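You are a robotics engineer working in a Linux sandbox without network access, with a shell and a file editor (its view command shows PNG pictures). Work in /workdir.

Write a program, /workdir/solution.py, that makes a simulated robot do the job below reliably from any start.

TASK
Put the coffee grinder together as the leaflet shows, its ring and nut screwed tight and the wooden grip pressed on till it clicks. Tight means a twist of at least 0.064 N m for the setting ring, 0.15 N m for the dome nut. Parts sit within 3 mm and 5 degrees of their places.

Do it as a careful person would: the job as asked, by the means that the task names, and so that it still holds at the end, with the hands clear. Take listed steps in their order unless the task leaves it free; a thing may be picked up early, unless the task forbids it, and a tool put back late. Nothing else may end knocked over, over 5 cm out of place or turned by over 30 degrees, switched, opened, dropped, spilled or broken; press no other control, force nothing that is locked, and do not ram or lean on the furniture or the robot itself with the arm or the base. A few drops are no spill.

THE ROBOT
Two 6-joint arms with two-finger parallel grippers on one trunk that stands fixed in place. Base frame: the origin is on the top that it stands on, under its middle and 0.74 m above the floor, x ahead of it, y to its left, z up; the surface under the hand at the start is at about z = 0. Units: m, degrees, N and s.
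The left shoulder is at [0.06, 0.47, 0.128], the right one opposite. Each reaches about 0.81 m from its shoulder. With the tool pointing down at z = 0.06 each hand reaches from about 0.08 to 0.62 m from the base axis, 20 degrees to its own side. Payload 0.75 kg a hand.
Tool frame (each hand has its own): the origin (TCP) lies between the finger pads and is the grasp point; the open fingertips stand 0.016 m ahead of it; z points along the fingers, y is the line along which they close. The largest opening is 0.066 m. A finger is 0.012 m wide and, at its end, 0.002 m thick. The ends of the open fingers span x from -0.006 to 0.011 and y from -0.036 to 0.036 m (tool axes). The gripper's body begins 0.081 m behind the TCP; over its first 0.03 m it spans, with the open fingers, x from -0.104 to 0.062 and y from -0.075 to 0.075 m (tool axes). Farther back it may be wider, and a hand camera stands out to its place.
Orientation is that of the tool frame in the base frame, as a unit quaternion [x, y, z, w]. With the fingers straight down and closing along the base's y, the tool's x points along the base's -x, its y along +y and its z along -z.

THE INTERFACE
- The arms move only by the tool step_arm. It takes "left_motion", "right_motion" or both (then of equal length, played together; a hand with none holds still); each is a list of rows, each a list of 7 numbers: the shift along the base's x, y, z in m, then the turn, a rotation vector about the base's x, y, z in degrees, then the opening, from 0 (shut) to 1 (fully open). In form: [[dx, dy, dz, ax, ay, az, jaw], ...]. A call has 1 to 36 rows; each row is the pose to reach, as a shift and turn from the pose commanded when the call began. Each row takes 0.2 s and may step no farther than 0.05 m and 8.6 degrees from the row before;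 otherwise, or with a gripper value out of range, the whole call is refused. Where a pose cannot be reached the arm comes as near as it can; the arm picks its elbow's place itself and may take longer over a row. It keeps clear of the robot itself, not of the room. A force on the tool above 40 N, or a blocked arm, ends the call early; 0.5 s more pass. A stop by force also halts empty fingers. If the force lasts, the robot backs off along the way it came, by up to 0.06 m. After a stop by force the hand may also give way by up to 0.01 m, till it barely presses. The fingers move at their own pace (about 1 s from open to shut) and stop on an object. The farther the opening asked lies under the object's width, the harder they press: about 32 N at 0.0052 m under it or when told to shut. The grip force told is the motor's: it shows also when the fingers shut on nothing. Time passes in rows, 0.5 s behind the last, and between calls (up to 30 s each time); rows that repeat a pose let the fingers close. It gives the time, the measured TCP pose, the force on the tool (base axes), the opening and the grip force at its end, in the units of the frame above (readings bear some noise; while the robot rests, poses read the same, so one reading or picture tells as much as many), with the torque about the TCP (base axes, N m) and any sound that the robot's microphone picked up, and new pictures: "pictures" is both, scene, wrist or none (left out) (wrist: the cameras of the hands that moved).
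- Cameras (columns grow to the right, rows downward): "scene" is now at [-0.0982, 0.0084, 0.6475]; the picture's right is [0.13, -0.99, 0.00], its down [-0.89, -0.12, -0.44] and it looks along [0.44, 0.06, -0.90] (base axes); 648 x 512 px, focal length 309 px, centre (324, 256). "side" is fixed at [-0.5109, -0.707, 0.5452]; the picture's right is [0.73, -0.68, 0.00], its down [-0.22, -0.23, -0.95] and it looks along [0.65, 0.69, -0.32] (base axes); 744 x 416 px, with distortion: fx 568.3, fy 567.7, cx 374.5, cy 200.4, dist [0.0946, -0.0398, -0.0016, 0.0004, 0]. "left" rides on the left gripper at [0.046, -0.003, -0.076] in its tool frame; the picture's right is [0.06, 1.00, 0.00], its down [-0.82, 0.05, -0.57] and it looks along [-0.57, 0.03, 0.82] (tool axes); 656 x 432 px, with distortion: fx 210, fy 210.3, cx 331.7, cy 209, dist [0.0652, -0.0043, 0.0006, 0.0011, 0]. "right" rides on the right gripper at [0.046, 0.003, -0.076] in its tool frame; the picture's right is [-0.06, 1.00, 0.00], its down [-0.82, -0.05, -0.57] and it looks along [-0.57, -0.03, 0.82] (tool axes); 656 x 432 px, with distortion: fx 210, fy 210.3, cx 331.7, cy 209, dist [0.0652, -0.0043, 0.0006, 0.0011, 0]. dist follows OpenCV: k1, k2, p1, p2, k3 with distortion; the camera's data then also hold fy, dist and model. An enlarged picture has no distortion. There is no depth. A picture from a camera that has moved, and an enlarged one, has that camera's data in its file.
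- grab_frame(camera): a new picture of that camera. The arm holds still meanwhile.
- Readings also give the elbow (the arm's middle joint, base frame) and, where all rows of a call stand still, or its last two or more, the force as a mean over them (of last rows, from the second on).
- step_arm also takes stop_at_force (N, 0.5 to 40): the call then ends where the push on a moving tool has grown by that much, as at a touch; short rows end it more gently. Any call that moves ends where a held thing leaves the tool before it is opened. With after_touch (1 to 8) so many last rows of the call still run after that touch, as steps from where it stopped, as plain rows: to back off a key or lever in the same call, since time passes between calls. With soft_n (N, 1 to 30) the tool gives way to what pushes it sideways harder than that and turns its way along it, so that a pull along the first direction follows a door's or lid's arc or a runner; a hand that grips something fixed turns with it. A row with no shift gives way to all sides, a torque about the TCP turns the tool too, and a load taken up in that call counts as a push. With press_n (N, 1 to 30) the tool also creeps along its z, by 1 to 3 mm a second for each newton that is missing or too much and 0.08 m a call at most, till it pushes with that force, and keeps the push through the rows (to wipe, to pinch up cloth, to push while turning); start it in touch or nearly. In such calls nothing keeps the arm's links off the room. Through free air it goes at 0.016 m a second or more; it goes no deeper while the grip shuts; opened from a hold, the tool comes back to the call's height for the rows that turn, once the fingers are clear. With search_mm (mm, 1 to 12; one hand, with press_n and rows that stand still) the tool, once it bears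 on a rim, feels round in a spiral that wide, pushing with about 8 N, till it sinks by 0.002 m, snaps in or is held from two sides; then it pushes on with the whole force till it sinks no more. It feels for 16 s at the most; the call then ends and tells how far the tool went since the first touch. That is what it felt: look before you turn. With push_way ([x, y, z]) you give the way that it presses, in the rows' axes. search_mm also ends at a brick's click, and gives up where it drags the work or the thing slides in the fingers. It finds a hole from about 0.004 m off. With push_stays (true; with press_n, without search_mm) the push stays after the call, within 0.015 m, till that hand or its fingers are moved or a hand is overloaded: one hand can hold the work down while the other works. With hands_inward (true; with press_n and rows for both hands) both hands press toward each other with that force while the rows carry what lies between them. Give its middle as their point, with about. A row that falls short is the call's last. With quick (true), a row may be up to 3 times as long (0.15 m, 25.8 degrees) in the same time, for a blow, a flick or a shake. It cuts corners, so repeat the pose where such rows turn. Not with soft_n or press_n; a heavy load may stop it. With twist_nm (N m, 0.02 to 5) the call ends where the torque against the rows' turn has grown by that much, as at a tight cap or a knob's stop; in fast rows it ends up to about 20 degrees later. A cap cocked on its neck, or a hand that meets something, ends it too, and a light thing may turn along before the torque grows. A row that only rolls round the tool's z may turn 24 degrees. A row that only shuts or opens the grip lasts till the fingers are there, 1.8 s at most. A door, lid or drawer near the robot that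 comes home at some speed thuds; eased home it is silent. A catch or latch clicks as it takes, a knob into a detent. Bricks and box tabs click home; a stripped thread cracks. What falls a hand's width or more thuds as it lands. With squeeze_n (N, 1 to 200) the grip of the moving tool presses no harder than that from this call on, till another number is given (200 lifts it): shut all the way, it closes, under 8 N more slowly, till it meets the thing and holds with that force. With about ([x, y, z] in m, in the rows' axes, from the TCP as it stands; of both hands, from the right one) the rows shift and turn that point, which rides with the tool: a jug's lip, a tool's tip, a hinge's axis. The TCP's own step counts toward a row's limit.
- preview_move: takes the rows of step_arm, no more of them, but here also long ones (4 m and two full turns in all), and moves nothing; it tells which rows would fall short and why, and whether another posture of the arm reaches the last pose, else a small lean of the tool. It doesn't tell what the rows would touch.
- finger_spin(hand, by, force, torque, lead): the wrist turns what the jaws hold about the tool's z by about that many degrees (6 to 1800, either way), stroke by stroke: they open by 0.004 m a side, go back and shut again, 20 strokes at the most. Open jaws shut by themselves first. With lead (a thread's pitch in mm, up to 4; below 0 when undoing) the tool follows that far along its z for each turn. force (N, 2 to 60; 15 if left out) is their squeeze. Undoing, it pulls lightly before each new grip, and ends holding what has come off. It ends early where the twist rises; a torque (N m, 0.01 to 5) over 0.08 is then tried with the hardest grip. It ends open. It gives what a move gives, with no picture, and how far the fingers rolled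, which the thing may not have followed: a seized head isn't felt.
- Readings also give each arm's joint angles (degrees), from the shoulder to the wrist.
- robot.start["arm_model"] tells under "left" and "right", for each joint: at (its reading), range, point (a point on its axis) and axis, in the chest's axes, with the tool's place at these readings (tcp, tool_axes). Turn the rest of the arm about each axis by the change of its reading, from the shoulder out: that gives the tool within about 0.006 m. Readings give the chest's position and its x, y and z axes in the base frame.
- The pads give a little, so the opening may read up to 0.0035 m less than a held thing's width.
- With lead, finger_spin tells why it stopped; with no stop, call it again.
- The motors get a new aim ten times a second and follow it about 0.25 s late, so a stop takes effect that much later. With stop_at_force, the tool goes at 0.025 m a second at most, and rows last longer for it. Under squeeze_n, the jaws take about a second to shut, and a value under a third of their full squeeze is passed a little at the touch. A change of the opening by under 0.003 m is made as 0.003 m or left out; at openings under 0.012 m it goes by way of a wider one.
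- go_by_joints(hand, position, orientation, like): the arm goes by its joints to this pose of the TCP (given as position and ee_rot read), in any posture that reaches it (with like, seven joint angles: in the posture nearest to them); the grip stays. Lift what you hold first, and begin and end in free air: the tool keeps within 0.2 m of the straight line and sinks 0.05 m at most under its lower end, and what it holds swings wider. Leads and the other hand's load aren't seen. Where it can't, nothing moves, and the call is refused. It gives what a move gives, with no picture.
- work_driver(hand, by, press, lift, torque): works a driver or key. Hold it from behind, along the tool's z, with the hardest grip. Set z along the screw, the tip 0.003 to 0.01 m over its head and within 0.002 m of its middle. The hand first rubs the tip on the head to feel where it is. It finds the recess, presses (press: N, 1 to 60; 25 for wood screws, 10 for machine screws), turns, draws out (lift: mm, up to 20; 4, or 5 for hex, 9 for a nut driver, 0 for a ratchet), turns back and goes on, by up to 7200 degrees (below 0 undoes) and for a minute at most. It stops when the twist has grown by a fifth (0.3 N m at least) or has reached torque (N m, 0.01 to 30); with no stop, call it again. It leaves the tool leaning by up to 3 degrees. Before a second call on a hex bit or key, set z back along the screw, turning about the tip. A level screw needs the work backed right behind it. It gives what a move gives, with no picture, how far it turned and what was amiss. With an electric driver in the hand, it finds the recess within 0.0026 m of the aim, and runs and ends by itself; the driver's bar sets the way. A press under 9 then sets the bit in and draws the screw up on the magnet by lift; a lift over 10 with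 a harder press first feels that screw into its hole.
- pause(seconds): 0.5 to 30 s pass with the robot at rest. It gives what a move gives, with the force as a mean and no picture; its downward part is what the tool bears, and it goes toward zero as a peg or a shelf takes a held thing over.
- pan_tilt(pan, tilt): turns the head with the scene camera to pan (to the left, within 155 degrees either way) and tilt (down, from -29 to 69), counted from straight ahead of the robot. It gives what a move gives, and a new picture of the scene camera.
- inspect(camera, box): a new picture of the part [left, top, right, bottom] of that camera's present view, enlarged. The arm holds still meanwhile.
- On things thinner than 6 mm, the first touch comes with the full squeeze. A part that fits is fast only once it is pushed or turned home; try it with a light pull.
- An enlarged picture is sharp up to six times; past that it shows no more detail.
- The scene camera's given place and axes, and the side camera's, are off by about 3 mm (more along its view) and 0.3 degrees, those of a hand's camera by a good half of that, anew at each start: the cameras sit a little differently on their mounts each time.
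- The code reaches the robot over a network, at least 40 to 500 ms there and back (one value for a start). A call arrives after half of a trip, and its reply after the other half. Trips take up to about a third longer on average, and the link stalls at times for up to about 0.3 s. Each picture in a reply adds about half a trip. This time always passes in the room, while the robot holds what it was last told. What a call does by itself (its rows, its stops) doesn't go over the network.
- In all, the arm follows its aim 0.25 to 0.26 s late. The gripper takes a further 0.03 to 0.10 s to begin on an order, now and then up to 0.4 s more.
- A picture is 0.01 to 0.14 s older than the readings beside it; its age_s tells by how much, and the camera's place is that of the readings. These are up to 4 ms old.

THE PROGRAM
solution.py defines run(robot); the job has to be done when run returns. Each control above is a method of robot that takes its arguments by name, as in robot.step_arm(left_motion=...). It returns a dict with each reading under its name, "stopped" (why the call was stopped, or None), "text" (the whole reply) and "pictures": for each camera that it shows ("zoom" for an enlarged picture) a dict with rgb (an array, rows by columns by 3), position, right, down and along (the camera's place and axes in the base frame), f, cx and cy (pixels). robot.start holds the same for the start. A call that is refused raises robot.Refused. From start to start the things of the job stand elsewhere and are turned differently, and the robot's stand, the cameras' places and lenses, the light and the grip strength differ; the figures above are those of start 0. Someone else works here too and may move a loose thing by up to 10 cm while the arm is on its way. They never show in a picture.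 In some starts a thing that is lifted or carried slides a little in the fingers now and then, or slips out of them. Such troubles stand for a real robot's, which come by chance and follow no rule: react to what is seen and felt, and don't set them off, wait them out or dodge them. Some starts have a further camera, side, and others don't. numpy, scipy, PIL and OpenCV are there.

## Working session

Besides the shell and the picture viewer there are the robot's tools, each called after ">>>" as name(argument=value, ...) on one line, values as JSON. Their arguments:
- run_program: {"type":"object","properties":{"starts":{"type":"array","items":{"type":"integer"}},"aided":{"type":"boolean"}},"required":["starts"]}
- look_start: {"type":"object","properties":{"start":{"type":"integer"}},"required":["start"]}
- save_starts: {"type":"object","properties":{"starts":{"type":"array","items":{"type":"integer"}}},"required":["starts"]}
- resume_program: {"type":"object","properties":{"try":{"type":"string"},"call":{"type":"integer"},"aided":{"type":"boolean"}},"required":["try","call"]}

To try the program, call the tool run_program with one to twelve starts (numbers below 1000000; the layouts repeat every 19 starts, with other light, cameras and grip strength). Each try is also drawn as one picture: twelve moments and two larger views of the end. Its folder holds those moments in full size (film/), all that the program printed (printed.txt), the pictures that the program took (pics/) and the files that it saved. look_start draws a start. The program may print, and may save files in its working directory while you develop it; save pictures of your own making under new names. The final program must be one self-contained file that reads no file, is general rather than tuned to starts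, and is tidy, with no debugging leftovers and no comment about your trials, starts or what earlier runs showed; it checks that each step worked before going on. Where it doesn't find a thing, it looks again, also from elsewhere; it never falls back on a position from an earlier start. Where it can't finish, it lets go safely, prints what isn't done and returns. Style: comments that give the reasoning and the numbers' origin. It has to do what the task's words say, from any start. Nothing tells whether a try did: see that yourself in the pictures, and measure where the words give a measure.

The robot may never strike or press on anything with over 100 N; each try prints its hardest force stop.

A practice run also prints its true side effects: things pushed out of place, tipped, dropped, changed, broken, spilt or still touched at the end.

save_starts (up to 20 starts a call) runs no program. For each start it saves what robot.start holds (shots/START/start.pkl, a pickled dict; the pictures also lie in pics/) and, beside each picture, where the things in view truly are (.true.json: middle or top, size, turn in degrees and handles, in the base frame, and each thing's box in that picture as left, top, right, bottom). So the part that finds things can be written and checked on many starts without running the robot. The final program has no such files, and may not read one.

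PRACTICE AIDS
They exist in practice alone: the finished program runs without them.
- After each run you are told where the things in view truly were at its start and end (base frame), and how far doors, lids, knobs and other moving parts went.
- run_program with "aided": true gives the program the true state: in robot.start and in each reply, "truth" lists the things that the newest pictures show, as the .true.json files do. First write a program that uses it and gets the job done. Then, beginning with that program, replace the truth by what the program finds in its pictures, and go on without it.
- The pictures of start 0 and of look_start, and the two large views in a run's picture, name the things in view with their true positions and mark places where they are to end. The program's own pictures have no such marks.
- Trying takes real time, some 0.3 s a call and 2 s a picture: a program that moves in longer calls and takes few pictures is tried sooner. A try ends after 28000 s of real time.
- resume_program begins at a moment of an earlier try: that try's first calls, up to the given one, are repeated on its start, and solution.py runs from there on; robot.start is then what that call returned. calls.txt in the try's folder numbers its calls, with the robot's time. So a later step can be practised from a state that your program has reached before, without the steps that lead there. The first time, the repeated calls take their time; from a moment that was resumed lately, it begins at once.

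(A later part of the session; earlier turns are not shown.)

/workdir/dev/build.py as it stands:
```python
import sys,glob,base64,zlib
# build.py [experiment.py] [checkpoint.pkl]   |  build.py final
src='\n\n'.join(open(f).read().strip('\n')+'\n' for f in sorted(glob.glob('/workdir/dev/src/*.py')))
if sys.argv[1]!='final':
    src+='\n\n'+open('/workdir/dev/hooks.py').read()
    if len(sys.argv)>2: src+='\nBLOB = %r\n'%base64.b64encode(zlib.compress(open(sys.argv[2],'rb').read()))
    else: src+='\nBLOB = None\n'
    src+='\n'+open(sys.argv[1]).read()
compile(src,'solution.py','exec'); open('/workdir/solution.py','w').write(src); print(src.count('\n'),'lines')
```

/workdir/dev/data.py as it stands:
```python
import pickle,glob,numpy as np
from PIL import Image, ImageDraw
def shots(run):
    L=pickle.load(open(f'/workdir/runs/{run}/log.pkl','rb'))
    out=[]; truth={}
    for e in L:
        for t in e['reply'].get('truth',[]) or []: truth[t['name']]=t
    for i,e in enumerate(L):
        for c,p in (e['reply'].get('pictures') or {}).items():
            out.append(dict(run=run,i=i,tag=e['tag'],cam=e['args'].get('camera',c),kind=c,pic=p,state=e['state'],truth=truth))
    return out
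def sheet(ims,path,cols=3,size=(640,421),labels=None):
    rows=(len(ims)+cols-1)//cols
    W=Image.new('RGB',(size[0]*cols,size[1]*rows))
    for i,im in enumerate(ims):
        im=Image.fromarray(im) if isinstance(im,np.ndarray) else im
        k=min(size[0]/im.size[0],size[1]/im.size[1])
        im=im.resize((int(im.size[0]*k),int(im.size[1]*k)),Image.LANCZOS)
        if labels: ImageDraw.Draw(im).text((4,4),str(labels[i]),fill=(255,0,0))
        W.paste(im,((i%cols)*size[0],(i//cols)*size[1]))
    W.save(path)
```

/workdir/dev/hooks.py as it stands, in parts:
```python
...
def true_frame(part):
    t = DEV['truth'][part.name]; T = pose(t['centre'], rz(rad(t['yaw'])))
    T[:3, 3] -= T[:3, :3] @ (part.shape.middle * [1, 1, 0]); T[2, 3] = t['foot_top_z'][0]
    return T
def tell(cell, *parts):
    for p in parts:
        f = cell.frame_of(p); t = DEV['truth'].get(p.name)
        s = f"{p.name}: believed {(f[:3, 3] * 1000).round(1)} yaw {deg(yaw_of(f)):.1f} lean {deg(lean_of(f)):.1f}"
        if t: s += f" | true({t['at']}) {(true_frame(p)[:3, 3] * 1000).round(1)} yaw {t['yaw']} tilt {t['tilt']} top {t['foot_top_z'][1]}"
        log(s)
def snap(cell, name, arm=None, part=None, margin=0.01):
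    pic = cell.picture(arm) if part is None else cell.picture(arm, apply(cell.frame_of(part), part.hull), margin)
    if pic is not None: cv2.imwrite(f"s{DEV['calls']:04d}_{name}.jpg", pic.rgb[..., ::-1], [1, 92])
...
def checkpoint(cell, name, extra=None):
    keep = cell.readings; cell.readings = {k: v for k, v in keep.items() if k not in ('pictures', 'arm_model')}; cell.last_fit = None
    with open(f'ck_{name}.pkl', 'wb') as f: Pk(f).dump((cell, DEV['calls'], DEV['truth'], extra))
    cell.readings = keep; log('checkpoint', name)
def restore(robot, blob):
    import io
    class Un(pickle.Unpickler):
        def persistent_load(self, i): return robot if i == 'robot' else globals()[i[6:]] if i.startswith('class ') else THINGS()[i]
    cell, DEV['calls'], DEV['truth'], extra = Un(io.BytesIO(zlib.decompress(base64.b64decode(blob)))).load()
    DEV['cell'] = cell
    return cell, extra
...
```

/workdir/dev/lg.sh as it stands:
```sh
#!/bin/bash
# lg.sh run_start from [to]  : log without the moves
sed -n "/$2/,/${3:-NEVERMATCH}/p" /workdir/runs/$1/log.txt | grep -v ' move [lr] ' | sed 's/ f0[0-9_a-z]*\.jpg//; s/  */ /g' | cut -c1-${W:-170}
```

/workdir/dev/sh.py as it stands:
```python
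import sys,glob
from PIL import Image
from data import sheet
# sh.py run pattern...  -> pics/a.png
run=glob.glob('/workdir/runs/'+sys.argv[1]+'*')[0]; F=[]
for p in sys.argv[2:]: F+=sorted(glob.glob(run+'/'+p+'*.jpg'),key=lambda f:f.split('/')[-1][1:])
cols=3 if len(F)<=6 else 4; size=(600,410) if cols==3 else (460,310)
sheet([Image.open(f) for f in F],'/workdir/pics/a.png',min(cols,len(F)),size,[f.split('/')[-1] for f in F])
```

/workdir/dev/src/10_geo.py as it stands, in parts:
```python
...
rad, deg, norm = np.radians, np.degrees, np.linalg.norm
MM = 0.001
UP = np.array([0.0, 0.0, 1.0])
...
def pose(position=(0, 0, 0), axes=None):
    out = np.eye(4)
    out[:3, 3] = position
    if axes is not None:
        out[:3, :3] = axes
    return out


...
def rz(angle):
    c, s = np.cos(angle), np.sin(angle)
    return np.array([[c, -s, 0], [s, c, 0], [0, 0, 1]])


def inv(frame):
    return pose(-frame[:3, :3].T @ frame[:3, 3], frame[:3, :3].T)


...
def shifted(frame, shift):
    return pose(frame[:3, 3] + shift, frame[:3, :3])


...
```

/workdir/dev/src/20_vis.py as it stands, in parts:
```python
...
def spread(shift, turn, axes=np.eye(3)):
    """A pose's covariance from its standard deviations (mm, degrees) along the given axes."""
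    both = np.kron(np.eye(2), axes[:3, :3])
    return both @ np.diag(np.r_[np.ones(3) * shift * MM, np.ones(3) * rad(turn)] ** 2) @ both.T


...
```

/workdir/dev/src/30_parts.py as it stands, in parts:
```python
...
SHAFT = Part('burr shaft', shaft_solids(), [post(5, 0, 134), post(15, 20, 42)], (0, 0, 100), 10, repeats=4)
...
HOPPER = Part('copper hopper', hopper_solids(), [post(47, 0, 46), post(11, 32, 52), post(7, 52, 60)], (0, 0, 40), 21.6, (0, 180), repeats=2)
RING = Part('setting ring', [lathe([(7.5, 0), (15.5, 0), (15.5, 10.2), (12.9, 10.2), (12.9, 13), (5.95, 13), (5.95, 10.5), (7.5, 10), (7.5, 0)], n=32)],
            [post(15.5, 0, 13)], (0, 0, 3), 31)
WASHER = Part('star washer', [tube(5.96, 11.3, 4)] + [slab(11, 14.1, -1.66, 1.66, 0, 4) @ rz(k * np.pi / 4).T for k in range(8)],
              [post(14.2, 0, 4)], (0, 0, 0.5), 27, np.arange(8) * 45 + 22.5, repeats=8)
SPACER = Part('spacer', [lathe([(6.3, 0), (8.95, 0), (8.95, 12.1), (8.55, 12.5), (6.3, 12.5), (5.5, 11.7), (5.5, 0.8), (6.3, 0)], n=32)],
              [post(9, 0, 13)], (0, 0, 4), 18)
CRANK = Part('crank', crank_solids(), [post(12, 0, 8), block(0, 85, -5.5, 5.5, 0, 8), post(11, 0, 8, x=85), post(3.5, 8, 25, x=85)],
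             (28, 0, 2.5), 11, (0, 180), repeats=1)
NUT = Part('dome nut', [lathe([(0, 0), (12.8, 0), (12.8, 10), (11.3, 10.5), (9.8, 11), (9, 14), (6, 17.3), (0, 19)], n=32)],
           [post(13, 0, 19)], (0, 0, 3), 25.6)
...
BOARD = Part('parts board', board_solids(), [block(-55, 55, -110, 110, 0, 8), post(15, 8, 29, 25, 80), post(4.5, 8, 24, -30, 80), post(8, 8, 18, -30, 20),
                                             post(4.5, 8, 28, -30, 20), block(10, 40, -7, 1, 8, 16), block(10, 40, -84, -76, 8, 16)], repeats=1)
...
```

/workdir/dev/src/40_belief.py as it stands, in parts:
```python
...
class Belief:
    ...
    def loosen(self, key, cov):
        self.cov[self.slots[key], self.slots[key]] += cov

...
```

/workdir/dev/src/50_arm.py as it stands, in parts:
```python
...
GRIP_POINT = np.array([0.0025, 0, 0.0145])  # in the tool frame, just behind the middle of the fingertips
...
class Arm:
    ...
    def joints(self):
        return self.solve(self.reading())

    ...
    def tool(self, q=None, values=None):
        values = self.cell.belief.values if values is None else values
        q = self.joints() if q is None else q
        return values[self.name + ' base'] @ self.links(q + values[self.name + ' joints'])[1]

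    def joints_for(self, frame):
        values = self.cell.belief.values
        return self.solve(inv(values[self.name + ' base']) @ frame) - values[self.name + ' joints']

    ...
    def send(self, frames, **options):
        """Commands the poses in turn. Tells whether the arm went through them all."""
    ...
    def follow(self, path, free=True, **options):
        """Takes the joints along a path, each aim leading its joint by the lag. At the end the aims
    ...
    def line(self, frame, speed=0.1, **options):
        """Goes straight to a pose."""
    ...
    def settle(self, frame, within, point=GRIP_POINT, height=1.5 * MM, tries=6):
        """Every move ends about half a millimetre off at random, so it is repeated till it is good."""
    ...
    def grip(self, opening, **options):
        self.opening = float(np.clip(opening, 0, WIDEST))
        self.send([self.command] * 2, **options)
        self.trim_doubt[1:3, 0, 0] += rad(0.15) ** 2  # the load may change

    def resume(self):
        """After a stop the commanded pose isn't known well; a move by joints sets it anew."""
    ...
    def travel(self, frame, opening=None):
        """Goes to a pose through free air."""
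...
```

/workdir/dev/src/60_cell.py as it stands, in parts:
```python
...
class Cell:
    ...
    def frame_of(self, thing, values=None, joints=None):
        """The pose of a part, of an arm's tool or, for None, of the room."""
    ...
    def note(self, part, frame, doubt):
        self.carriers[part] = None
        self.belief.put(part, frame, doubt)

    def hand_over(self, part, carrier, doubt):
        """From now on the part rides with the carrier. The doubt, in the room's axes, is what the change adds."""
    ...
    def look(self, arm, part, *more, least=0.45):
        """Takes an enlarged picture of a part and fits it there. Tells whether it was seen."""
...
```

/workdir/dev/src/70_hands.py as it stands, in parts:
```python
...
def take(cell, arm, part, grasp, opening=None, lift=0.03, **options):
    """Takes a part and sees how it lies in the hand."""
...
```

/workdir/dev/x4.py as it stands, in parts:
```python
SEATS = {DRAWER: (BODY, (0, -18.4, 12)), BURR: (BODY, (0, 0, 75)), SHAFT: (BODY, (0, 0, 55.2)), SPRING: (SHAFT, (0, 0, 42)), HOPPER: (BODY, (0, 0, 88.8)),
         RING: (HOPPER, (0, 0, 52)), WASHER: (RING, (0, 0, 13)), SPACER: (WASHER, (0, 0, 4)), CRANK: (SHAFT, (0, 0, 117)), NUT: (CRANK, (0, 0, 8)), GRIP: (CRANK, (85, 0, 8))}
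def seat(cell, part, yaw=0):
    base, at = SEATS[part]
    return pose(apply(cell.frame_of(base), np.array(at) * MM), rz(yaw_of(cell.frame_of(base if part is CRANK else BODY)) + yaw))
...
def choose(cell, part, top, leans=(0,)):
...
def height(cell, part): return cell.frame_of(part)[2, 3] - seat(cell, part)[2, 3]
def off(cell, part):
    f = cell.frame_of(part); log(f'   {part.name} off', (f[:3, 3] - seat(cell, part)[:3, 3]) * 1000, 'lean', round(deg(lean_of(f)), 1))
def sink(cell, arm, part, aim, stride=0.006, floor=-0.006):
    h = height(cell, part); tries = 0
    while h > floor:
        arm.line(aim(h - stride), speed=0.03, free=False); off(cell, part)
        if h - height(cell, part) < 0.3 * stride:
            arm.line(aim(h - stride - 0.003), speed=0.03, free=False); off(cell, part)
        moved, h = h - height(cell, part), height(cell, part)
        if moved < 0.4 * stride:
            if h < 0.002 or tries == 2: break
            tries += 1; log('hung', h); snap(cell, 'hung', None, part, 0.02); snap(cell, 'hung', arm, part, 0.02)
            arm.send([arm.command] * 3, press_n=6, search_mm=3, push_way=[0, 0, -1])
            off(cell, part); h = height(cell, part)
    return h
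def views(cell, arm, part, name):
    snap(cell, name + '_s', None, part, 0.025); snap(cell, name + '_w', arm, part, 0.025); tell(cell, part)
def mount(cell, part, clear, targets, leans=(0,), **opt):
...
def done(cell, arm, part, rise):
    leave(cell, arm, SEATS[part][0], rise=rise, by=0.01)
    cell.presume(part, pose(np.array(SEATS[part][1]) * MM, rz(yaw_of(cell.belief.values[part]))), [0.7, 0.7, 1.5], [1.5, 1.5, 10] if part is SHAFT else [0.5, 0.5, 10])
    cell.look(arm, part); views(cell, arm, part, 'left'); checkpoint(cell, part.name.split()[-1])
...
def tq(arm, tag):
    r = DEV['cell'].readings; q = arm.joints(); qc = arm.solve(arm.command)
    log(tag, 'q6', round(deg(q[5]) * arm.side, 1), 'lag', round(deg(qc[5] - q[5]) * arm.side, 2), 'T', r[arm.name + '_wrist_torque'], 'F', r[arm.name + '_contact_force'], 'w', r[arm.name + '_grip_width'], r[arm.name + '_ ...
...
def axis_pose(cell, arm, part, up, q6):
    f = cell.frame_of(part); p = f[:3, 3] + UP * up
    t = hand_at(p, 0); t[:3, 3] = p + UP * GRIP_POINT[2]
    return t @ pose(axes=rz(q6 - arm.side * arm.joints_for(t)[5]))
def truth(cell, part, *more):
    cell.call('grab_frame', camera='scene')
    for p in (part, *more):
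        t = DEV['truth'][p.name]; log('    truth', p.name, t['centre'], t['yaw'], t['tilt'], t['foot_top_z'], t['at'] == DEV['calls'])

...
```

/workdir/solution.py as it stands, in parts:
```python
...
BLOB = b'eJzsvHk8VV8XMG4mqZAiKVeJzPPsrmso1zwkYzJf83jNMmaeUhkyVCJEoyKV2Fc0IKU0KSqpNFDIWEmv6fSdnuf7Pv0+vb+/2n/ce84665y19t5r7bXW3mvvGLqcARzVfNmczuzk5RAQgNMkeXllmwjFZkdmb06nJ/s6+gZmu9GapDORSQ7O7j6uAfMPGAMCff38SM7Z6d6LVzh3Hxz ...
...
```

```bash
cd /workdir/dev; python3 - <<'E'
s=open('xl4.py').read()
s=s.replace("RING: (HOPPER, (0, 0, 52))","RING: (HOPPER, (0, 0, 50.3))")
s=s.replace("""            if h < 0.002 or tries == 2: break
""","""            if h < 0.004 or tries == 1: break
""")
s=s.replace("t[:3, 3] = p + UP * GRIP_POINT[2]\n    return t @ pose(axes=rz(q6 - arm.side * arm.joints_for(t)[5]))","t[:3, 3] = p + UP * GRIP_POINT[2]\n    return t @ pose(axes=rz(q6 - arm.side * arm.joints_for(t)[5])) @ pose((-0.003, 0, 0))")
open('xl4.py','w').write(s)
open('x4.py','w').write(s+'''
CRANK.hold = np.array([0.04, 0, 0.0025])
@guarded
def run(robot):
    cell, _ = restore(robot, BLOB); arm = cell.left; part = RING
    for k in range(3):
        arm.send([arm.command @ pose(axes=rz(rad(4)))] * 3); tq(arm, 'more')
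    arm.grip(0.045, squeeze_n=200); arm.resume(); arm.line(shifted(arm.tool(), UP * 0.02)); cell.belief.loosen(RING, spread([0.2, 0.2, 2], 0.2)); cell.look(arm, RING); views(cell, arm, RING, 'tight')
    arm.line(shifted(arm.tool(), UP * 0.04))
    for p in (WASHER, SPACER, CRANK, BOARD): cell.note(p, true_frame(p), spread([0.7, 0.7, 1], [2, 2, 1]))
    arm, aim = mount(cell, WASHER, 0.036, [RING, SHAFT], (0, 15)); done(cell, arm, WASHER, 0.05)
    arm, aim = mount(cell, SPACER, 0.032, [WASHER, SHAFT], (0, 15)); done(cell, arm, SPACER, 0.05)
    cell.belief.loosen(SHAFT, spread(0.1, [0.1, 0.1, 20])); cell.look(arm, SHAFT); tell(cell, SHAFT)
    CRANK.repeats = 4; arm, g, yaw = choose(cell, CRANK, 0.05, (0, 15)); CRANK.repeats = 1
    globals()['choose'] = lambda *a: (arm, g, yaw)
    arm, aim = mount(cell, CRANK, 0.017, [SPACER, SHAFT], (0, 15)); done(cell, arm, CRANK, 0.05)
''')
E
python3 build.py x4.py ../runs/018_start35/ck_ringspun.pkl
```

```text
1340 lines
```

>>> resume_program(try="018_start35", call=305, aided=true)

```text
start 35: the program ran to its end; ended at 638 s after 121 calls; force stops 0; side effects: none; picture: runs/020_start35/film.png
truly, at the start (base frame, m): grinder body middle [0.201, -0.012, 0.049], turned 126.0 degrees; grounds drawer middle [0.361, 0.254, 0.02], turned -6.0 degrees; ring burr middle [0.144, 0.231, 0.012], turned 45.0 degrees; burr shaft middle [0.511, -0.099, 0.075], turned -62.0 degrees; spring middle [0.353, -0.353, 0.012], turned 171.0 degrees; copper hopper middle [0.403, 0.083, 0.03], turned 58.0 degrees; star washer middle [0.433, -0.079, 0.02], turned -62.0 degrees; spacer middle [0.424, -0.326, 0.007], turned 47.0 degrees; crank middle [0.332, -0.229, 0.017], turned 88.0 degrees; setting ring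 middle [0.239, 0.181, 0.007], turned 14.0 degrees; dome nut middle [0.477, -0.278, 0.01], turned 26.0 degrees; wooden grip middle [0.192, -0.266, 0.018], turned -45.0 degrees; parts board middle [0.429, -0.115, 0.015], turned -62.0 degrees; grinder leaflet middle [0.596, 0.244, 0.133], turned -88.0 degrees; leaf pane middle [0.335, -0.507, 0.046], turned -90.0 degrees; blue pane middle [0.25, -0.507, 0.046], turned -90.0 degrees
truly, at the end (base frame, m): grinder body middle [0.201, -0.012, 0.049], turned 126.0 degrees; grounds drawer middle [0.361, 0.254, 0.02], turned -6.0 degrees; ring burr middle [0.144, 0.232, 0.012], turned 45.0 degrees; burr shaft middle [0.201, -0.012, 0.121], turned 41.0 degrees; spring middle [0.201, -0.012, 0.11], turned -143.0 degrees; copper hopper middle [0.201, -0.012, 0.119], turned -55.0 degrees; star washer middle [0.202, -0.012, 0.154], turned -54.0 degrees; crank middle [0.23, -0.045, 0.174], turned -49.0 degrees; setting ring middle [0.201, -0.012, 0.146], turned 5.0 degrees; dome nut middle [0.477, -0.278, 0.01], turned 26.0 degrees; wooden grip middle [0.192, -0.266, 0.018], turned -45.0 degrees; parts board middle [0.426, -0.117, 0.015], turned -62.0 degrees; hall door handle middle [-0.063, 0.766, 0.086], turned to -0.0 degrees (shut 0.0, open 40.0); hall door middle [0.04, 1.033, 0.214], turned to 69.0 degrees (shut 0.0, open 100.0)
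truly, parts that move: hall door handle turns from 0 (shut) to 40 (open) degrees: -0 at the start, -0 to -0 on the way, -0 at the end; hall door turns from 0 (shut) to 100 (open) degrees: 69 at the start, 69 to 69 on the way, 69 at the end
calls 426 real 288
```

```bash
cd /workdir/dev; W=200 ./lg.sh 020_start35 'more'; python3 sh.py 020_start35 's*_w'
```

```text
[306|493] more q6 97.3 lag 0.56 T [0.18, 0.0, 0.11] F [2.5, -5.5, 2.9] w 0.0304 8.7 tool [201.46 -11.35 144.79]
[307|494] more q6 101.0 lag 0.89 T [0.12, -0.02, 0.17] F [0.0, -0.1, -0.3] w 0.0304 9.0 tool [201.47 -11.46 144.78]
[308|495] more q6 105.1 lag 0.75 T [0.08, -0.07, 0.18] F [-0.6, -0.9, -0.6] w 0.0304 9.0 tool [201.59 -11.38 144.79]
[312|498] fit left setting ring 0.71 chi 2 sd 0.7 d [-0.2 -0.9 1.6] [ 0.3 -0. 0.1]
[314|498] setting ring: believed [200.7 -11.9 140. ] yaw 5.7 lean 0.6 | true(314) [201. -12. 139.] yaw 4.0 tilt 0 top 0.152
[315|501] ===== star washer
[320|516] fit right star washer 0.56 chi 1 sd 0.8 d [ 0.4 -0.3 -0.6] [-1.2 0. 0.2]
[325|523] fit right star washer 0.48 chi 1 sd 1.0 d [-1. 0.1 -0.3] [ 0.1 0. -0.3]
[327|523] star washer: believed [431.3 -80.9 54.8] yaw -61.9 lean 1.3 | true(327) [432. -81. 54.] yaw -62.0 tilt 0 top 0.059
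[329|527] fit right star washer 0.53 chi 1 sd 0.8 d [-0. -1.3 0.7] [ 1.2 -0.1 0.2]
[329|527] star washer: believed [208.7 4.2 218.1] yaw -54.2 lean 0.8 | true(329) [209. 4. 216.] yaw -54.0 tilt 1 top 0.221
[330|527] fit right setting ring 0.76 chi 1 sd 0.4 d [ 0.1 -0.3 0.2] [ 0. -0. 0.1]
[331|527] fit right burr shaft 0.55 chi 1 sd 0.4 d [-0. -0.2 0. ] [-0.1 -0. -0.2]
[338|535] star washer: believed [200.1 -10.7 192.8] yaw -54.2 lean 0.1 | true(338) [201. -10. 191.] yaw -54.0 tilt 0 top 0.195
[338|535] star washer off [-0.5 1.1 40.07] lean 0.1
[339|537] star washer off [-0.66 -0.02 32.68] lean 0.2
[340|538] star washer off [ 0.54 -0.19 25.88] lean 0.2
[341|540] star washer off [ 0.39 -1.06 19.4 ] lean 0.1
[342|542] star washer off [ 0.26 -1.52 12.4 ] lean 0.2
[343|543] star washer off [-0.63 -1.52 4.5 ] lean 0.3
[344|545] star washer off [-0.72 0.8 0.89] lean 0.1
[345|546] star washer off [-0.68 0.78 0.79] lean 0.7
[346|548] star washer off [ 0.12 -1.28 1.01] lean 0.8
[348|548] star washer: believed [200.7 -13.1 153.8] yaw -54.2 lean 0.8 | true(348) [201. -12. 152.] yaw -55.0 tilt 0 top 0.156
[351|552] fit right star washer 0.59 chi 0 sd 0.6 d [-0.4 0. -0. ] [0. 0. 0.]
[353|552] star washer: believed [200.9 -12.6 153.4] yaw -54.3 lean 0.5 | true(353) [201. -12. 152.] yaw -55.0 tilt 0 top 0.156
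[353|552] checkpoint washer
[353|552] ===== spacer
[356|559] fit right spacer 0.85 chi 2 sd 0.8 d [ 0. -0.9 -0.7] [0.9 0.1 0.1]
[366|573] fit right spacer 0.62 chi 1 sd 1.0 d [ 0.6 0.5 -0.3] [ 0.1 0. -0.2]
[368|573] spacer: believed [ 422.4 -325. 36. ] yaw 47.2 lean 1.0 | true(368) [ 423. -325. 35.] yaw 49.0 tilt 0 top 0.048
[370|577] fit right spacer 0.63 chi 0 sd 0.8 d [ 0. 0.1 -0.3] [ 0. 0.3 -0.2]
[370|577] spacer: believed [208.9 4.4 205.5] yaw 81.2 lean 0.6 | true(370) [209. 4. 205.] yaw 84.0 tilt 1 top 0.219
[371|577] fit right star washer 0.63 chi 1 sd 0.3 d [-0.1 0.2 0.2] [-0. 0. 0.]
[372|577] fit right burr shaft 0.56 chi 0 sd 0.3 d [-0.1 0.1 -0. ] [ 0.1 0. -0.1]
[376|581] spacer: believed [200.9 -12.8 193.5] yaw 80.8 lean 0.2 | true(376) [201. -13. 193.] yaw 84.0 tilt 1 top 0.207
[376|581] spacer off [-0.13 -0.31 36.27] lean 0.2
[377|582] spacer off [-0.09 0. 30.08] lean 0.1
[378|584] spacer off [-0.38 0.73 23.49] lean 0.1
[379|586] spacer off [-0.3 -0.63 18.91] lean 0.5
[380|587] spacer off [-0.58 0.66 9.49] lean 0.3
[381|589] spacer off [-0.51 -0.08 4.2 ] lean 0.2
[382|590] spacer off [-0.42 -0.12 -1.09] lean 0.2
[383|592] spacer off [-0.12 0.58 -1.18] lean 1.1
[384|594] spacer off [-0.11 0.23 -1.16] lean 1.5
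[386|594] spacer: believed [200.9 -12.3 156.1] yaw 80.7 lean 1.5 | true(386) [201. -12. 156.] yaw 85.0 tilt 0 top 0.169
[389|598] fit right spacer 0.75 chi 1 sd 0.6 d [ 0.5 -0.2 0.2] [ 0. -0. -0.2]
[391|598] spacer: believed [200.6 -12.2 156.3] yaw 80.8 lean 0.4 | true(391) [201. -12. 156.] yaw 85.0 tilt 0 top 0.169
[391|598] checkpoint spacer
[392|598] fit right burr shaft 0.61 chi 1 sd 0.3 d [-0. -0.2 -0. ] [-0.1 2.4 -3.4]
[392|598] burr shaft: believed [200.1 -11.1 54.3] yaw 41.0 lean 0.5 | true(392) [201. -12. 54.] yaw 41.0 tilt 0 top 0.188
[392|598] ===== crank
[395|604] fit right crank 0.58 chi 1 sd 0.8 d [ 0.3 0.4 -0.6] [ 0.5 -0.2 -0.5]
[401|612] fit right crank 0.64 chi 6 sd 1.0 d [-0.3 1.3 -1. ] [-2.9 -1.3 -0.7]
[403|612] crank: believed [ 331.3 -271.6 36.9] yaw 91.1 lean 3.4 | true(403) [ 330.7 -271.9 35. ] yaw 91.0 tilt 6 top 0.07
[406|619] fit right crank 0.78 chi 1 sd 0.7 d [ 0.1 0.9 -0.8] [-1.6 -0.1 -0.2]
[406|619] crank: believed [213. -27.5 205. ] yaw -48.3 lean 0.8 | true(406) [213.5 -27.4 204. ] yaw -49.0 tilt 1 top 0.231
[407|619] fit right spacer 0.78 chi 1 sd 0.4 d [-0.1 0.2 0.2] [ 0. -0. 0.1]
[408|619] fit right burr shaft 0.68 chi 0 sd 0.4 d [-0. 0.1 -0.1] [ 0. -0. 0.]
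[415|628] crank: believed [200.7 -11.5 192.1] yaw -49.2 lean 0.4 | true(415) [200.5 -12.4 191. ] yaw -49.0 tilt 0 top 0.217
[415|628] crank off [-0.11 0.51 20.85] lean 0.4
[416|629] crank off [-0.84 -1.99 10.65] lean 0.4
[417|631] crank off [ 0.97 -0.48 2.85] lean 0.4
[418|632] crank off [ 1.12 -0.33 -2.7 ] lean 0.3
[419|634] crank off [ 0.83 0.12 -6.58] lean 0.5
[421|634] crank: believed [201.6 -11.9 164.7] yaw -49.2 lean 0.5 | true(421) [202.5 -13.4 154. ] yaw -49.0 tilt 10 top 0.198
[424|637] fit right crank 0.45 chi 0 sd 0.5 d [0.2 0. 0. ] [ 0.1 0.1 -0.3]
[426|637] crank: believed [201.3 -11.8 166.9] yaw -48.9 lean 0.6 | true(426) [202.5 -13.4 150. ] yaw -49.0 tilt 13 top 0.199
[426|637] checkpoint crank
```

View /workdir/pics/a.png

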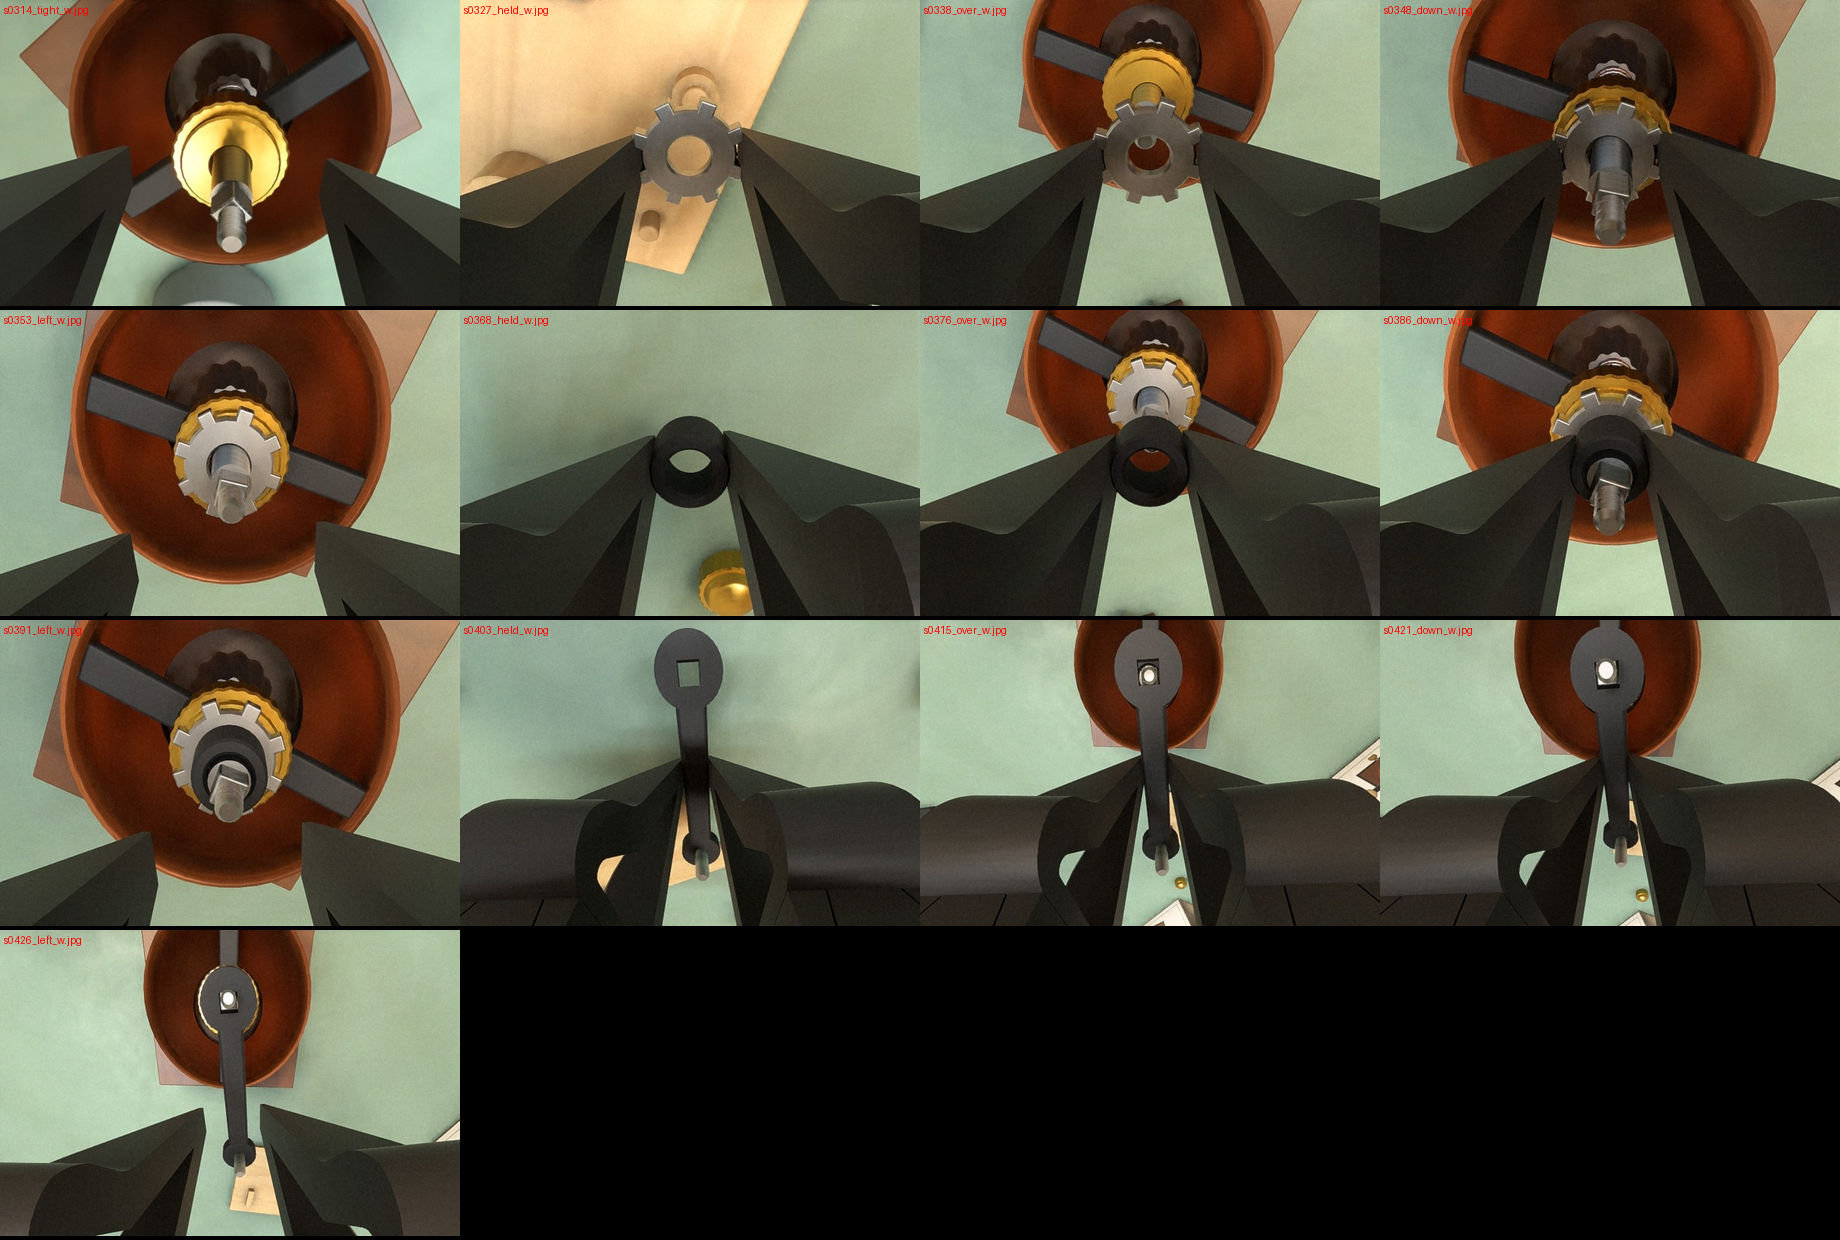

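```bash
cd /workdir/dev; python3 - <<'E'
from PIL import Image
from data import sheet
import glob
r='/workdir/runs/020_start35/'
F=[r+'s0414_over_s.jpg',r+'s0420_down_s.jpg',r+'s0425_left_s.jpg',r+'s0390_left_s.jpg']+sorted(glob.glob(r+'f040[678]*'))[:2]
sheet([Image.open(f) for f in F],'/workdir/pics/a.png',3,(640,500),[f.split('/')[-1] for f in F])
E
ls ../runs/020_start35/film; grep -A12 '^\[415' ../runs/020_start35/log.txt | cut -c1-200 | grep move
```

```text
00_491s.png
01_491s.png
02_491s.png
03_518s.png
04_518s.png
05_546s.png
06_546s.png
07_577s.png
08_577s.png
09_609s.png
10_609s.png
11_638s.png
[416|629]   move r n=1 at [225.4 -43.  180.3] miss [-0.7 -1.8 -4.1] [-0.3  0.2  0.2] F [-1.7, -2.7, -4.0] w 11.2
[417|631]   move r n=2 at [227.  -41.6 172.2] miss [ 0.9 -0.6 -2.1] [ 0.2  0.3 -0.1] F [0.6, 1.4, -1.5] w 11.2
[418|632]   move r n=1 at [227.2 -41.5 166.7] miss [ 1.1 -0.4  0.2] [ 0.3  0.2 -0.1] F [-0.7, 0.8, -0.8] w 11.2
[419|634]   move r n=1 at [226.9 -41.  162.7] miss [ 0.8 -0.   1.7] [ 0.4  0.2 -0.1] F [-1.1, 1.1, -0.6] w 11.2
[423|637]   move r n=5 at [227.3 -44.8 214.5] miss [-0.1 -3.1  1.7] [ 0.2  0.2 -0.1] F [-1.0, -2.3, -1.0] w 21.3
```

View /workdir/pics/a.png

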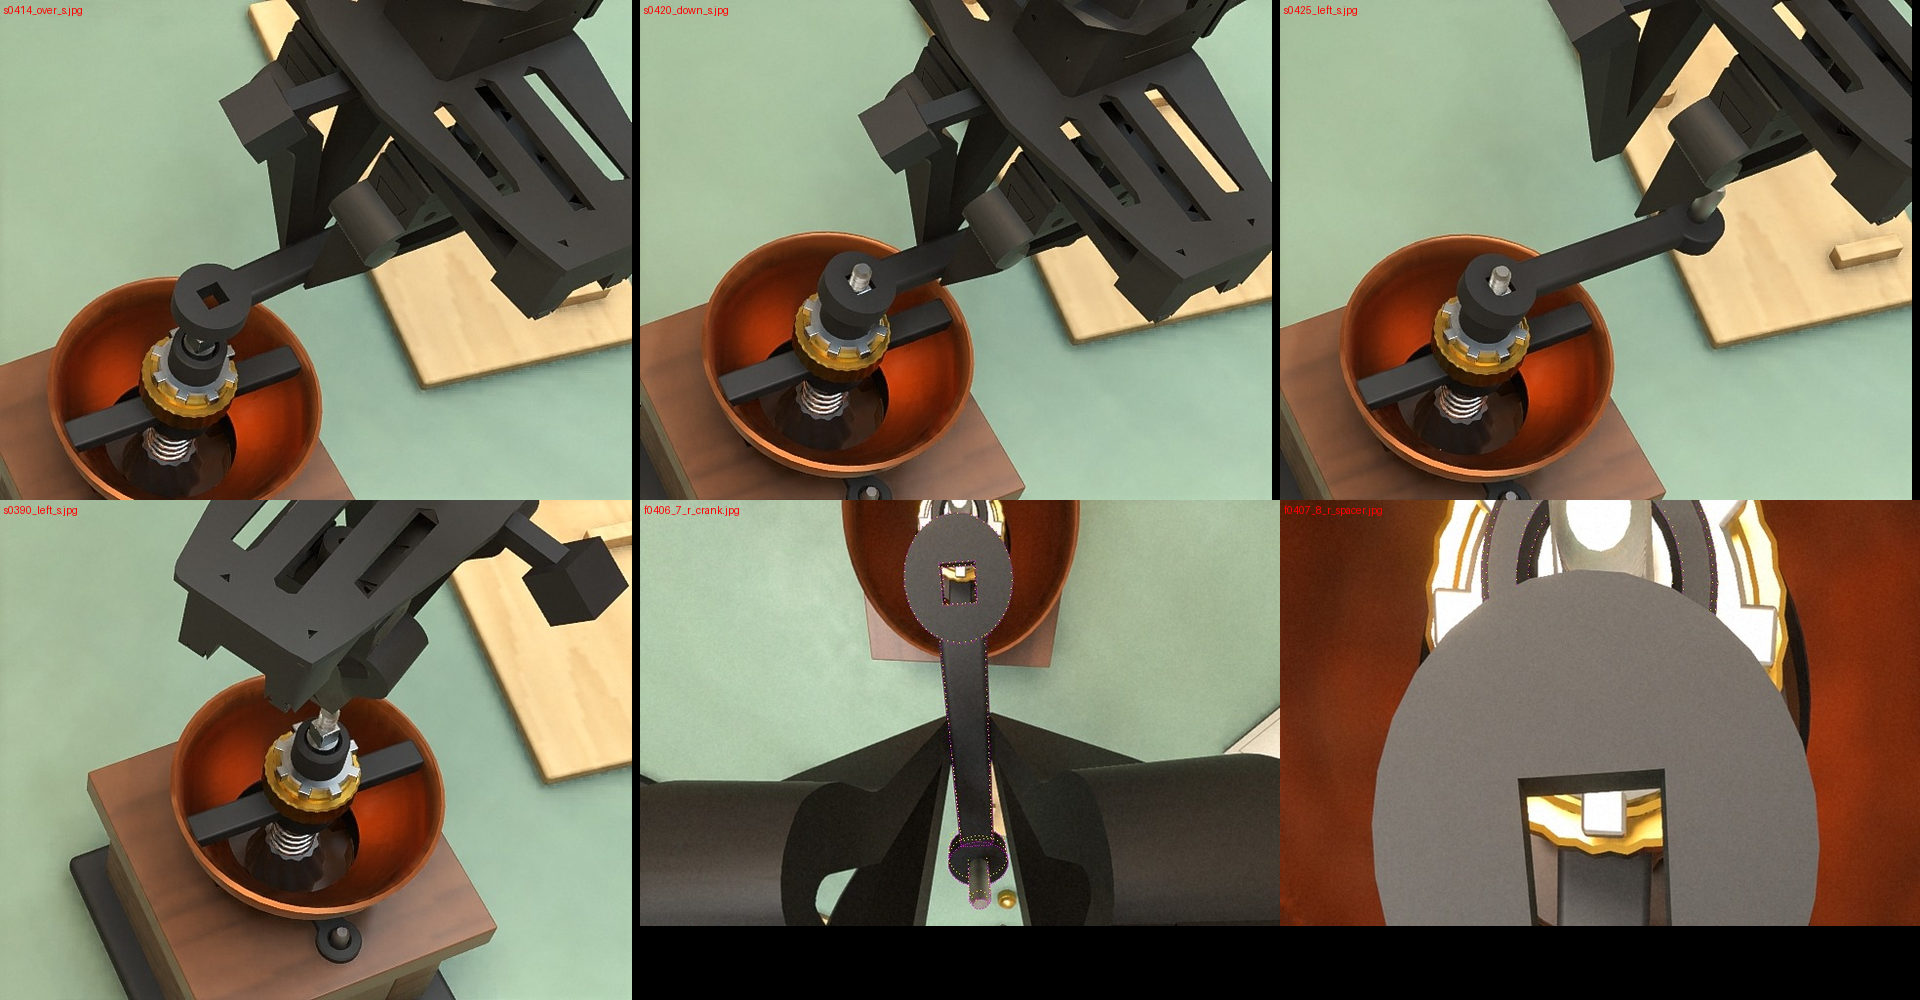

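```bash
cd /workdir/dev; python3 - <<'E'
s=open('xl4.py').read()
open('x4.py','w').write(s+'''
def rollabout(cell, arm, part, up, a, b, rate, **opt):
    n = int(abs(a - b) / rate) + 1
    return arm.follow([arm.joints_for(axis_pose(cell, arm, part, up, rad(x))) for x in np.linspace(a, b, n + 1)[1:]], free=False, **opt)
@guarded
def run(robot):
    cell, _ = restore(robot, BLOB); part = NUT
    S = cell.frame_of(SPACER); cell.carriers[CRANK] = None; cell.note(CRANK, pose(S[:3, 3] + UP * 0.015, rz(rad(-49))), spread(0.5, 1))
    arm, g, yaw = choose(cell, NUT, 0.04)
    take(cell, arm, part, g, lift=0.035); views(cell, arm, part, 'held')
    def aim(up): return shifted(seat(cell, part, yaw) @ inv(cell.belief.values[part]), UP * up)
    clear = 0.009
    arm.travel(shifted(aim(clear + 0.018), -aim(0)[:3, 0] * 0.02))
    cell.belief.loosen(part, spread([1, 0.3, 1.5], [1, 2.5, 2.5])); cell.look(arm, part); tell(cell, part)
    arm.line(aim(clear + 0.004)); arm.settle(aim(clear + 0.004), 0.7 * MM, point=cell.belief.values[part][:3, 3], tries=4)
    views(cell, arm, part, 'over'); off(cell, part)
    h = height(cell, part)
    while h > -0.005:
        arm.line(aim(h - 0.005), speed=0.03, free=False); off(cell, part); truth(cell, CRANK, NUT)
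        moved, h = h - height(cell, part), height(cell, part)
        if moved < 0.0015: break
    views(cell, arm, part, 'down'); checkpoint(cell, 'nutdown')
    cell.hand_over(part, None, spread(0.3, 0.5)); cell.belief.values[part] = pose(np.r_[S[:2, 3], cell.frame_of(part)[2, 3]])
    now = deg(arm.side * arm.joints()[5]); arm.grip(0, squeeze_n=20)
    for stroke in range(3):
        stop = False
        while now < 135:
            to = min(now + 70, 140)
            ok = rollabout(cell, arm, part, 0.001, now, to, 6, twist_nm=0.08); now = to; tq(arm, 'rolled'); truth(cell, part, CRANK)
            if not ok: stop = True; break
        snap(cell, 'stroke', None, part, 0.07)
        if stop: break
        arm.grip(0.036); rollabout(cell, arm, part, 0.004, now, -140, 8); now = -140
        cell.belief.loosen(part, spread([0.1, 0.1, 2], 0.1)); cell.look(arm, part); tell(cell, part)
        t = axis_pose(cell, arm, part, 0.003, rad(-140)); arm.line(t); arm.settle(t, 0.7 * MM, np.array([0, 0, 0.0145]), height=1 * MM); tq(arm, 'set')
        arm.grip(0)
    checkpoint(cell, 'nutspun')
''')
E
python3 build.py x4.py ../runs/020_start35/ck_crank.pkl
```

```text
1361 lines
```

>>> resume_program(try="020_start35", call=426, aided=true)

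```text
start 35: the program ran to its end; ended at 753 s after 74 calls; force stops 0; side effects: wh gr nut is still touched; picture: runs/021_start35/film.png
truly, at the start (base frame, m): grinder body middle [0.201, -0.012, 0.049], turned 126.0 degrees; grounds drawer middle [0.361, 0.254, 0.02], turned -6.0 degrees; ring burr middle [0.144, 0.231, 0.012], turned 45.0 degrees; burr shaft middle [0.511, -0.099, 0.075], turned -62.0 degrees; spring middle [0.353, -0.353, 0.012], turned 171.0 degrees; copper hopper middle [0.403, 0.083, 0.03], turned 58.0 degrees; star washer middle [0.433, -0.079, 0.02], turned -62.0 degrees; spacer middle [0.424, -0.326, 0.007], turned 47.0 degrees; crank middle [0.332, -0.229, 0.017], turned 88.0 degrees; setting ring middle [0.239, 0.181, 0.007], turned 14.0 degrees; dome nut middle [0.477, -0.278, 0.01], turned 26.0 degrees; wooden grip middle [0.192, -0.266, 0.018], turned -45.0 degrees; parts board middle [0.429, -0.115, 0.015], turned -62.0 degrees; grinder leaflet middle [0.596, 0.244, 0.133], turned -88.0 degrees; leaf pane middle [0.335, -0.507, 0.046], turned -90.0 degrees; blue pane middle [0.25, -0.507, 0.046], turned -90.0 degrees
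truly, at the end (base frame, m): grinder body middle [0.201, -0.012, 0.049], turned 126.0 degrees; grounds drawer middle [0.361, 0.254, 0.02], turned -6.0 degrees; ring burr middle [0.144, 0.232, 0.012], turned 45.0 degrees; burr shaft middle [0.201, -0.012, 0.121], turned 95.0 degrees; spring middle [0.201, -0.012, 0.11], turned -89.0 degrees; copper hopper middle [0.201, -0.011, 0.119], turned -55.0 degrees; star washer middle [0.202, -0.011, 0.154], turned -56.0 degrees; spacer middle [0.202, -0.011, 0.163], turned 79.0 degrees; crank middle [0.244, -0.007, 0.174], turned 5.0 degrees; setting ring middle [0.201, -0.011, 0.146], turned 5.0 degrees; dome nut middle [0.201, -0.011, 0.193], turned 156.0 degrees; wooden grip middle [0.192, -0.266, 0.018], turned -45.0 degrees; parts board middle [0.426, -0.117, 0.015], turned -62.0 degrees; hall door handle middle [-0.063, 0.766, 0.086], turned to -0.0 degrees (shut 0.0, open 40.0); hall door middle [0.04, 1.033, 0.214], turned to 69.0 degrees (shut 0.0, open 100.0)
truly, parts that move: hall door handle turns from 0 (shut) to 40 (open) degrees: -0 at the start, -0 to -0 on the way, -0 at the end; hall door turns from 0 (shut) to 100 (open) degrees: 69 at the start, 69 to 69 on the way, 69 at the end
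calls 500 real 455
```

```bash
cd /workdir/dev; W=200 ./lg.sh 021_start35 'fit'; python3 sh.py 021_start35 's*'
```

```text
[428|643] fit right dome nut 0.46 chi 1 sd 0.6 d [0.2 0.7 0.3] [ 0. 0. -0.]
[434|651] fit right dome nut 0.31 chi 2 sd 1.0 d [-1.4 0.1 0.2] [0. 0.9 0.4]
[436|651] dome nut: believed [ 480.7 -276.4 39.5] yaw 25.9 lean 0.5 | true(436) [ 480. -277. 39.] yaw 26.0 tilt 0 top 0.058
[438|656] fit right dome nut 0.38 chi 3 sd 1.3 d [-0.1 0.4 -2.7] [ 0.1 -0.3 -0. ]
[438|656] dome nut: believed [206.8 5.3 205.2] yaw 65.6 lean 0.4 | true(438) [207. 4. 206.] yaw 65.0 tilt 0 top 0.225
[444|662] dome nut: believed [200.3 -12.8 192.1] yaw 65.8 lean 0.3 | true(444) [200. -14. 193.] yaw 66.0 tilt 0 top 0.212
[444|662] dome nut off [-0.34 -0.4 12.96] lean 0.3
[445|664] dome nut off [-0.23 0.21 7.68] lean 0.2
[446|664] truth crank [0.233, -0.043, 0.174] -44.0 13 [0.15, 0.199] True
[446|664] truth dome nut [0.2, -0.013, 0.197] 66.0 0 [0.187, 0.206] True
[447|665] dome nut off [0.1 0.41 4.38] lean 0.2
[448|665] truth crank [0.232, -0.042, 0.175] -43.0 12 [0.15, 0.199] True
[448|665] truth dome nut [0.2, -0.013, 0.193] 66.0 0 [0.184, 0.203] True
[449|667] dome nut off [0.04 0.38 4.3 ] lean 0.7
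[450|667] truth crank [0.232, -0.042, 0.174] -43.0 12 [0.15, 0.199] True
[450|667] truth dome nut [0.2, -0.013, 0.193] 66.0 0 [0.184, 0.203] True
[452|667] dome nut: believed [200.7 -12. 183.5] yaw 65.8 lean 0.7 | true(452) [200. -13. 184.] yaw 66.0 tilt 0 top 0.203
[452|667] checkpoint nutdown
[454|672] rolled q6 79.3 lag 0.41 T [0.18, -0.01, 0.03] F [-2.0, -5.9, -4.5] w 0.0252 20.3 tool [204.41 -13.18 187.04]
[455|672] truth dome nut [0.201, -0.013, 0.193] -4.0 1 [0.184, 0.203] True
[455|672] truth crank [0.21, -0.055, 0.174] -78.0 13 [0.15, 0.199] True
[456|676] rolled q6 139.4 lag 0.44 T [0.22, -0.15, 0.03] F [0.1, -1.6, -0.4] w 0.0252 20.5 tool [201.86 -14.92 186.9 ]
[457|676] truth dome nut [0.2, -0.012, 0.193] -64.0 0 [0.184, 0.203] True
[457|676] truth crank [0.18, -0.05, 0.174] -119.0 13 [0.15, 0.199] True
[462|686] fit right dome nut 0.49 chi 2 sd 1.5 d [ 0.2 1.6 -3.3] [ 0.7 -0.1 0.1]
[462|686] dome nut: believed [201.2 -12.3 187.1] yaw -0.1 lean 0.7 | true(462) [200. -13. 184.] yaw -64.0 tilt 0 top 0.203
[469|696] set q6 -139.8 lag 0.04 T [-0.12, 0.0, -0.03] F [1.8, 4.9, 1.9] w 0.036 0.1 tool [199. -11.75 191.51]
[471|704] rolled q6 -69.7 lag 0.06 T [-0.27, 0.08, 0.02] F [1.5, 5.5, 8.0] w 0.0248 17.5 tool [198.56 -9.49 190.76]
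[472|704] truth dome nut [0.199, -0.01, 0.193] -135.0 1 [0.183, 0.203] True
[472|704] truth crank [0.171, -0.042, 0.175] -133.0 12 [0.151, 0.199] True
[473|707] rolled q6 -0.2 lag 0.22 T [-0.21, 0.02, 0.01] F [0.3, 3.2, 5.4] w 0.0248 17.9 tool [201.7 -8.73 190.62]
[474|707] truth dome nut [0.201, -0.01, 0.193] 154.0 1 [0.183, 0.203] True
[474|707] truth crank [0.161, -0.024, 0.175] -161.0 12 [0.152, 0.199] True
[475|711] rolled q6 69.4 lag 0.27 T [0.2, -0.04, 0.0] F [-1.9, -4.6, 0.5] w 0.0245 19.2 tool [203.63 -11.02 190.09]
[476|711] truth dome nut [0.202, -0.011, 0.193] 81.0 1 [0.183, 0.203] True
[476|711] truth crank [0.159, -0.008, 0.175] 175.0 12 [0.152, 0.198] True
[477|716] rolled q6 139.6 lag 0.15 T [0.12, -0.17, -0.01] F [1.2, 1.4, 0.2] w 0.0241 18.5 tool [202.33 -12.74 189.77]
[478|716] truth dome nut [0.201, -0.011, 0.193] 9.0 0 [0.183, 0.202] True
[478|716] truth crank [0.17, 0.019, 0.175] 136.0 12 [0.151, 0.198] True
[483|727] fit right dome nut 0.28 chi 1 sd 0.7 d [-0.1 -0.8 1. ] [ 0. 0.2 -0.1]
[483|727] dome nut: believed [201.2 -12.3 187.1] yaw -0.1 lean 0.7 | true(483) [201. -10. 183.] yaw 10.0 tilt 1 top 0.203
[490|737] set q6 -139.9 lag 0.03 T [0.11, -0.09, 0.01] F [-1.3, -5.9, -3.6] w 0.036 0.1 tool [199.01 -14.39 188.79]
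[492|744] rolled q6 -69.6 lag -0.07 T [-0.15, 0.09, 0.01] F [-0.3, 2.3, 1.4] w 0.0234 19.6 tool [197.47 -9.65 189.42]
[493|744] truth dome nut [0.201, -0.012, 0.193] -57.0 0 [0.183, 0.202] True
[493|744] truth crank [0.198, 0.031, 0.175] 94.0 12 [0.151, 0.198] True
[494|748] rolled q6 -0.2 lag 0.16 T [-0.23, 0.15, 0.0] F [-0.3, 0.7, 1.0] w 0.0234 19.0 tool [201.68 -9.36 189.29]
[495|748] truth dome nut [0.201, -0.014, 0.193] -127.0 1 [0.183, 0.203] True
[495|748] truth crank [0.231, 0.017, 0.175] 45.0 12 [0.152, 0.199] True
[496|752] rolled q6 69.2 lag 0.4 T [0.28, -0.14, 0.01] F [-0.2, 0.4, -0.1] w 0.0234 19.3 tool [206.32 -10.69 189.16]
[497|752] truth dome nut [0.202, -0.011, 0.193] 163.0 1 [0.183, 0.202] True
[497|752] truth crank [0.244, -0.006, 0.174] 6.0 13 [0.15, 0.198] True
[498|753] >> step_arm stopped in row 3 (right hand): the torque grew by the amount asked; the commanded pose is now the measured one stopped in row 3 (right hand): the torque grew by the amount asked;
[498|753] rolled q6 76.7 lag 0.0 T [0.23, -0.13, -0.03] F [-3.0, -7.5, 0.0] w 0.0234 18.9 tool [205.87 -11.35 189.37]
[499|753] truth dome nut [0.201, -0.011, 0.193] 156.0 1 [0.183, 0.202] True
[499|753] truth crank [0.244, -0.007, 0.174] 5.0 13 [0.15, 0.198] True
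[500|753] checkpoint nutspun
```

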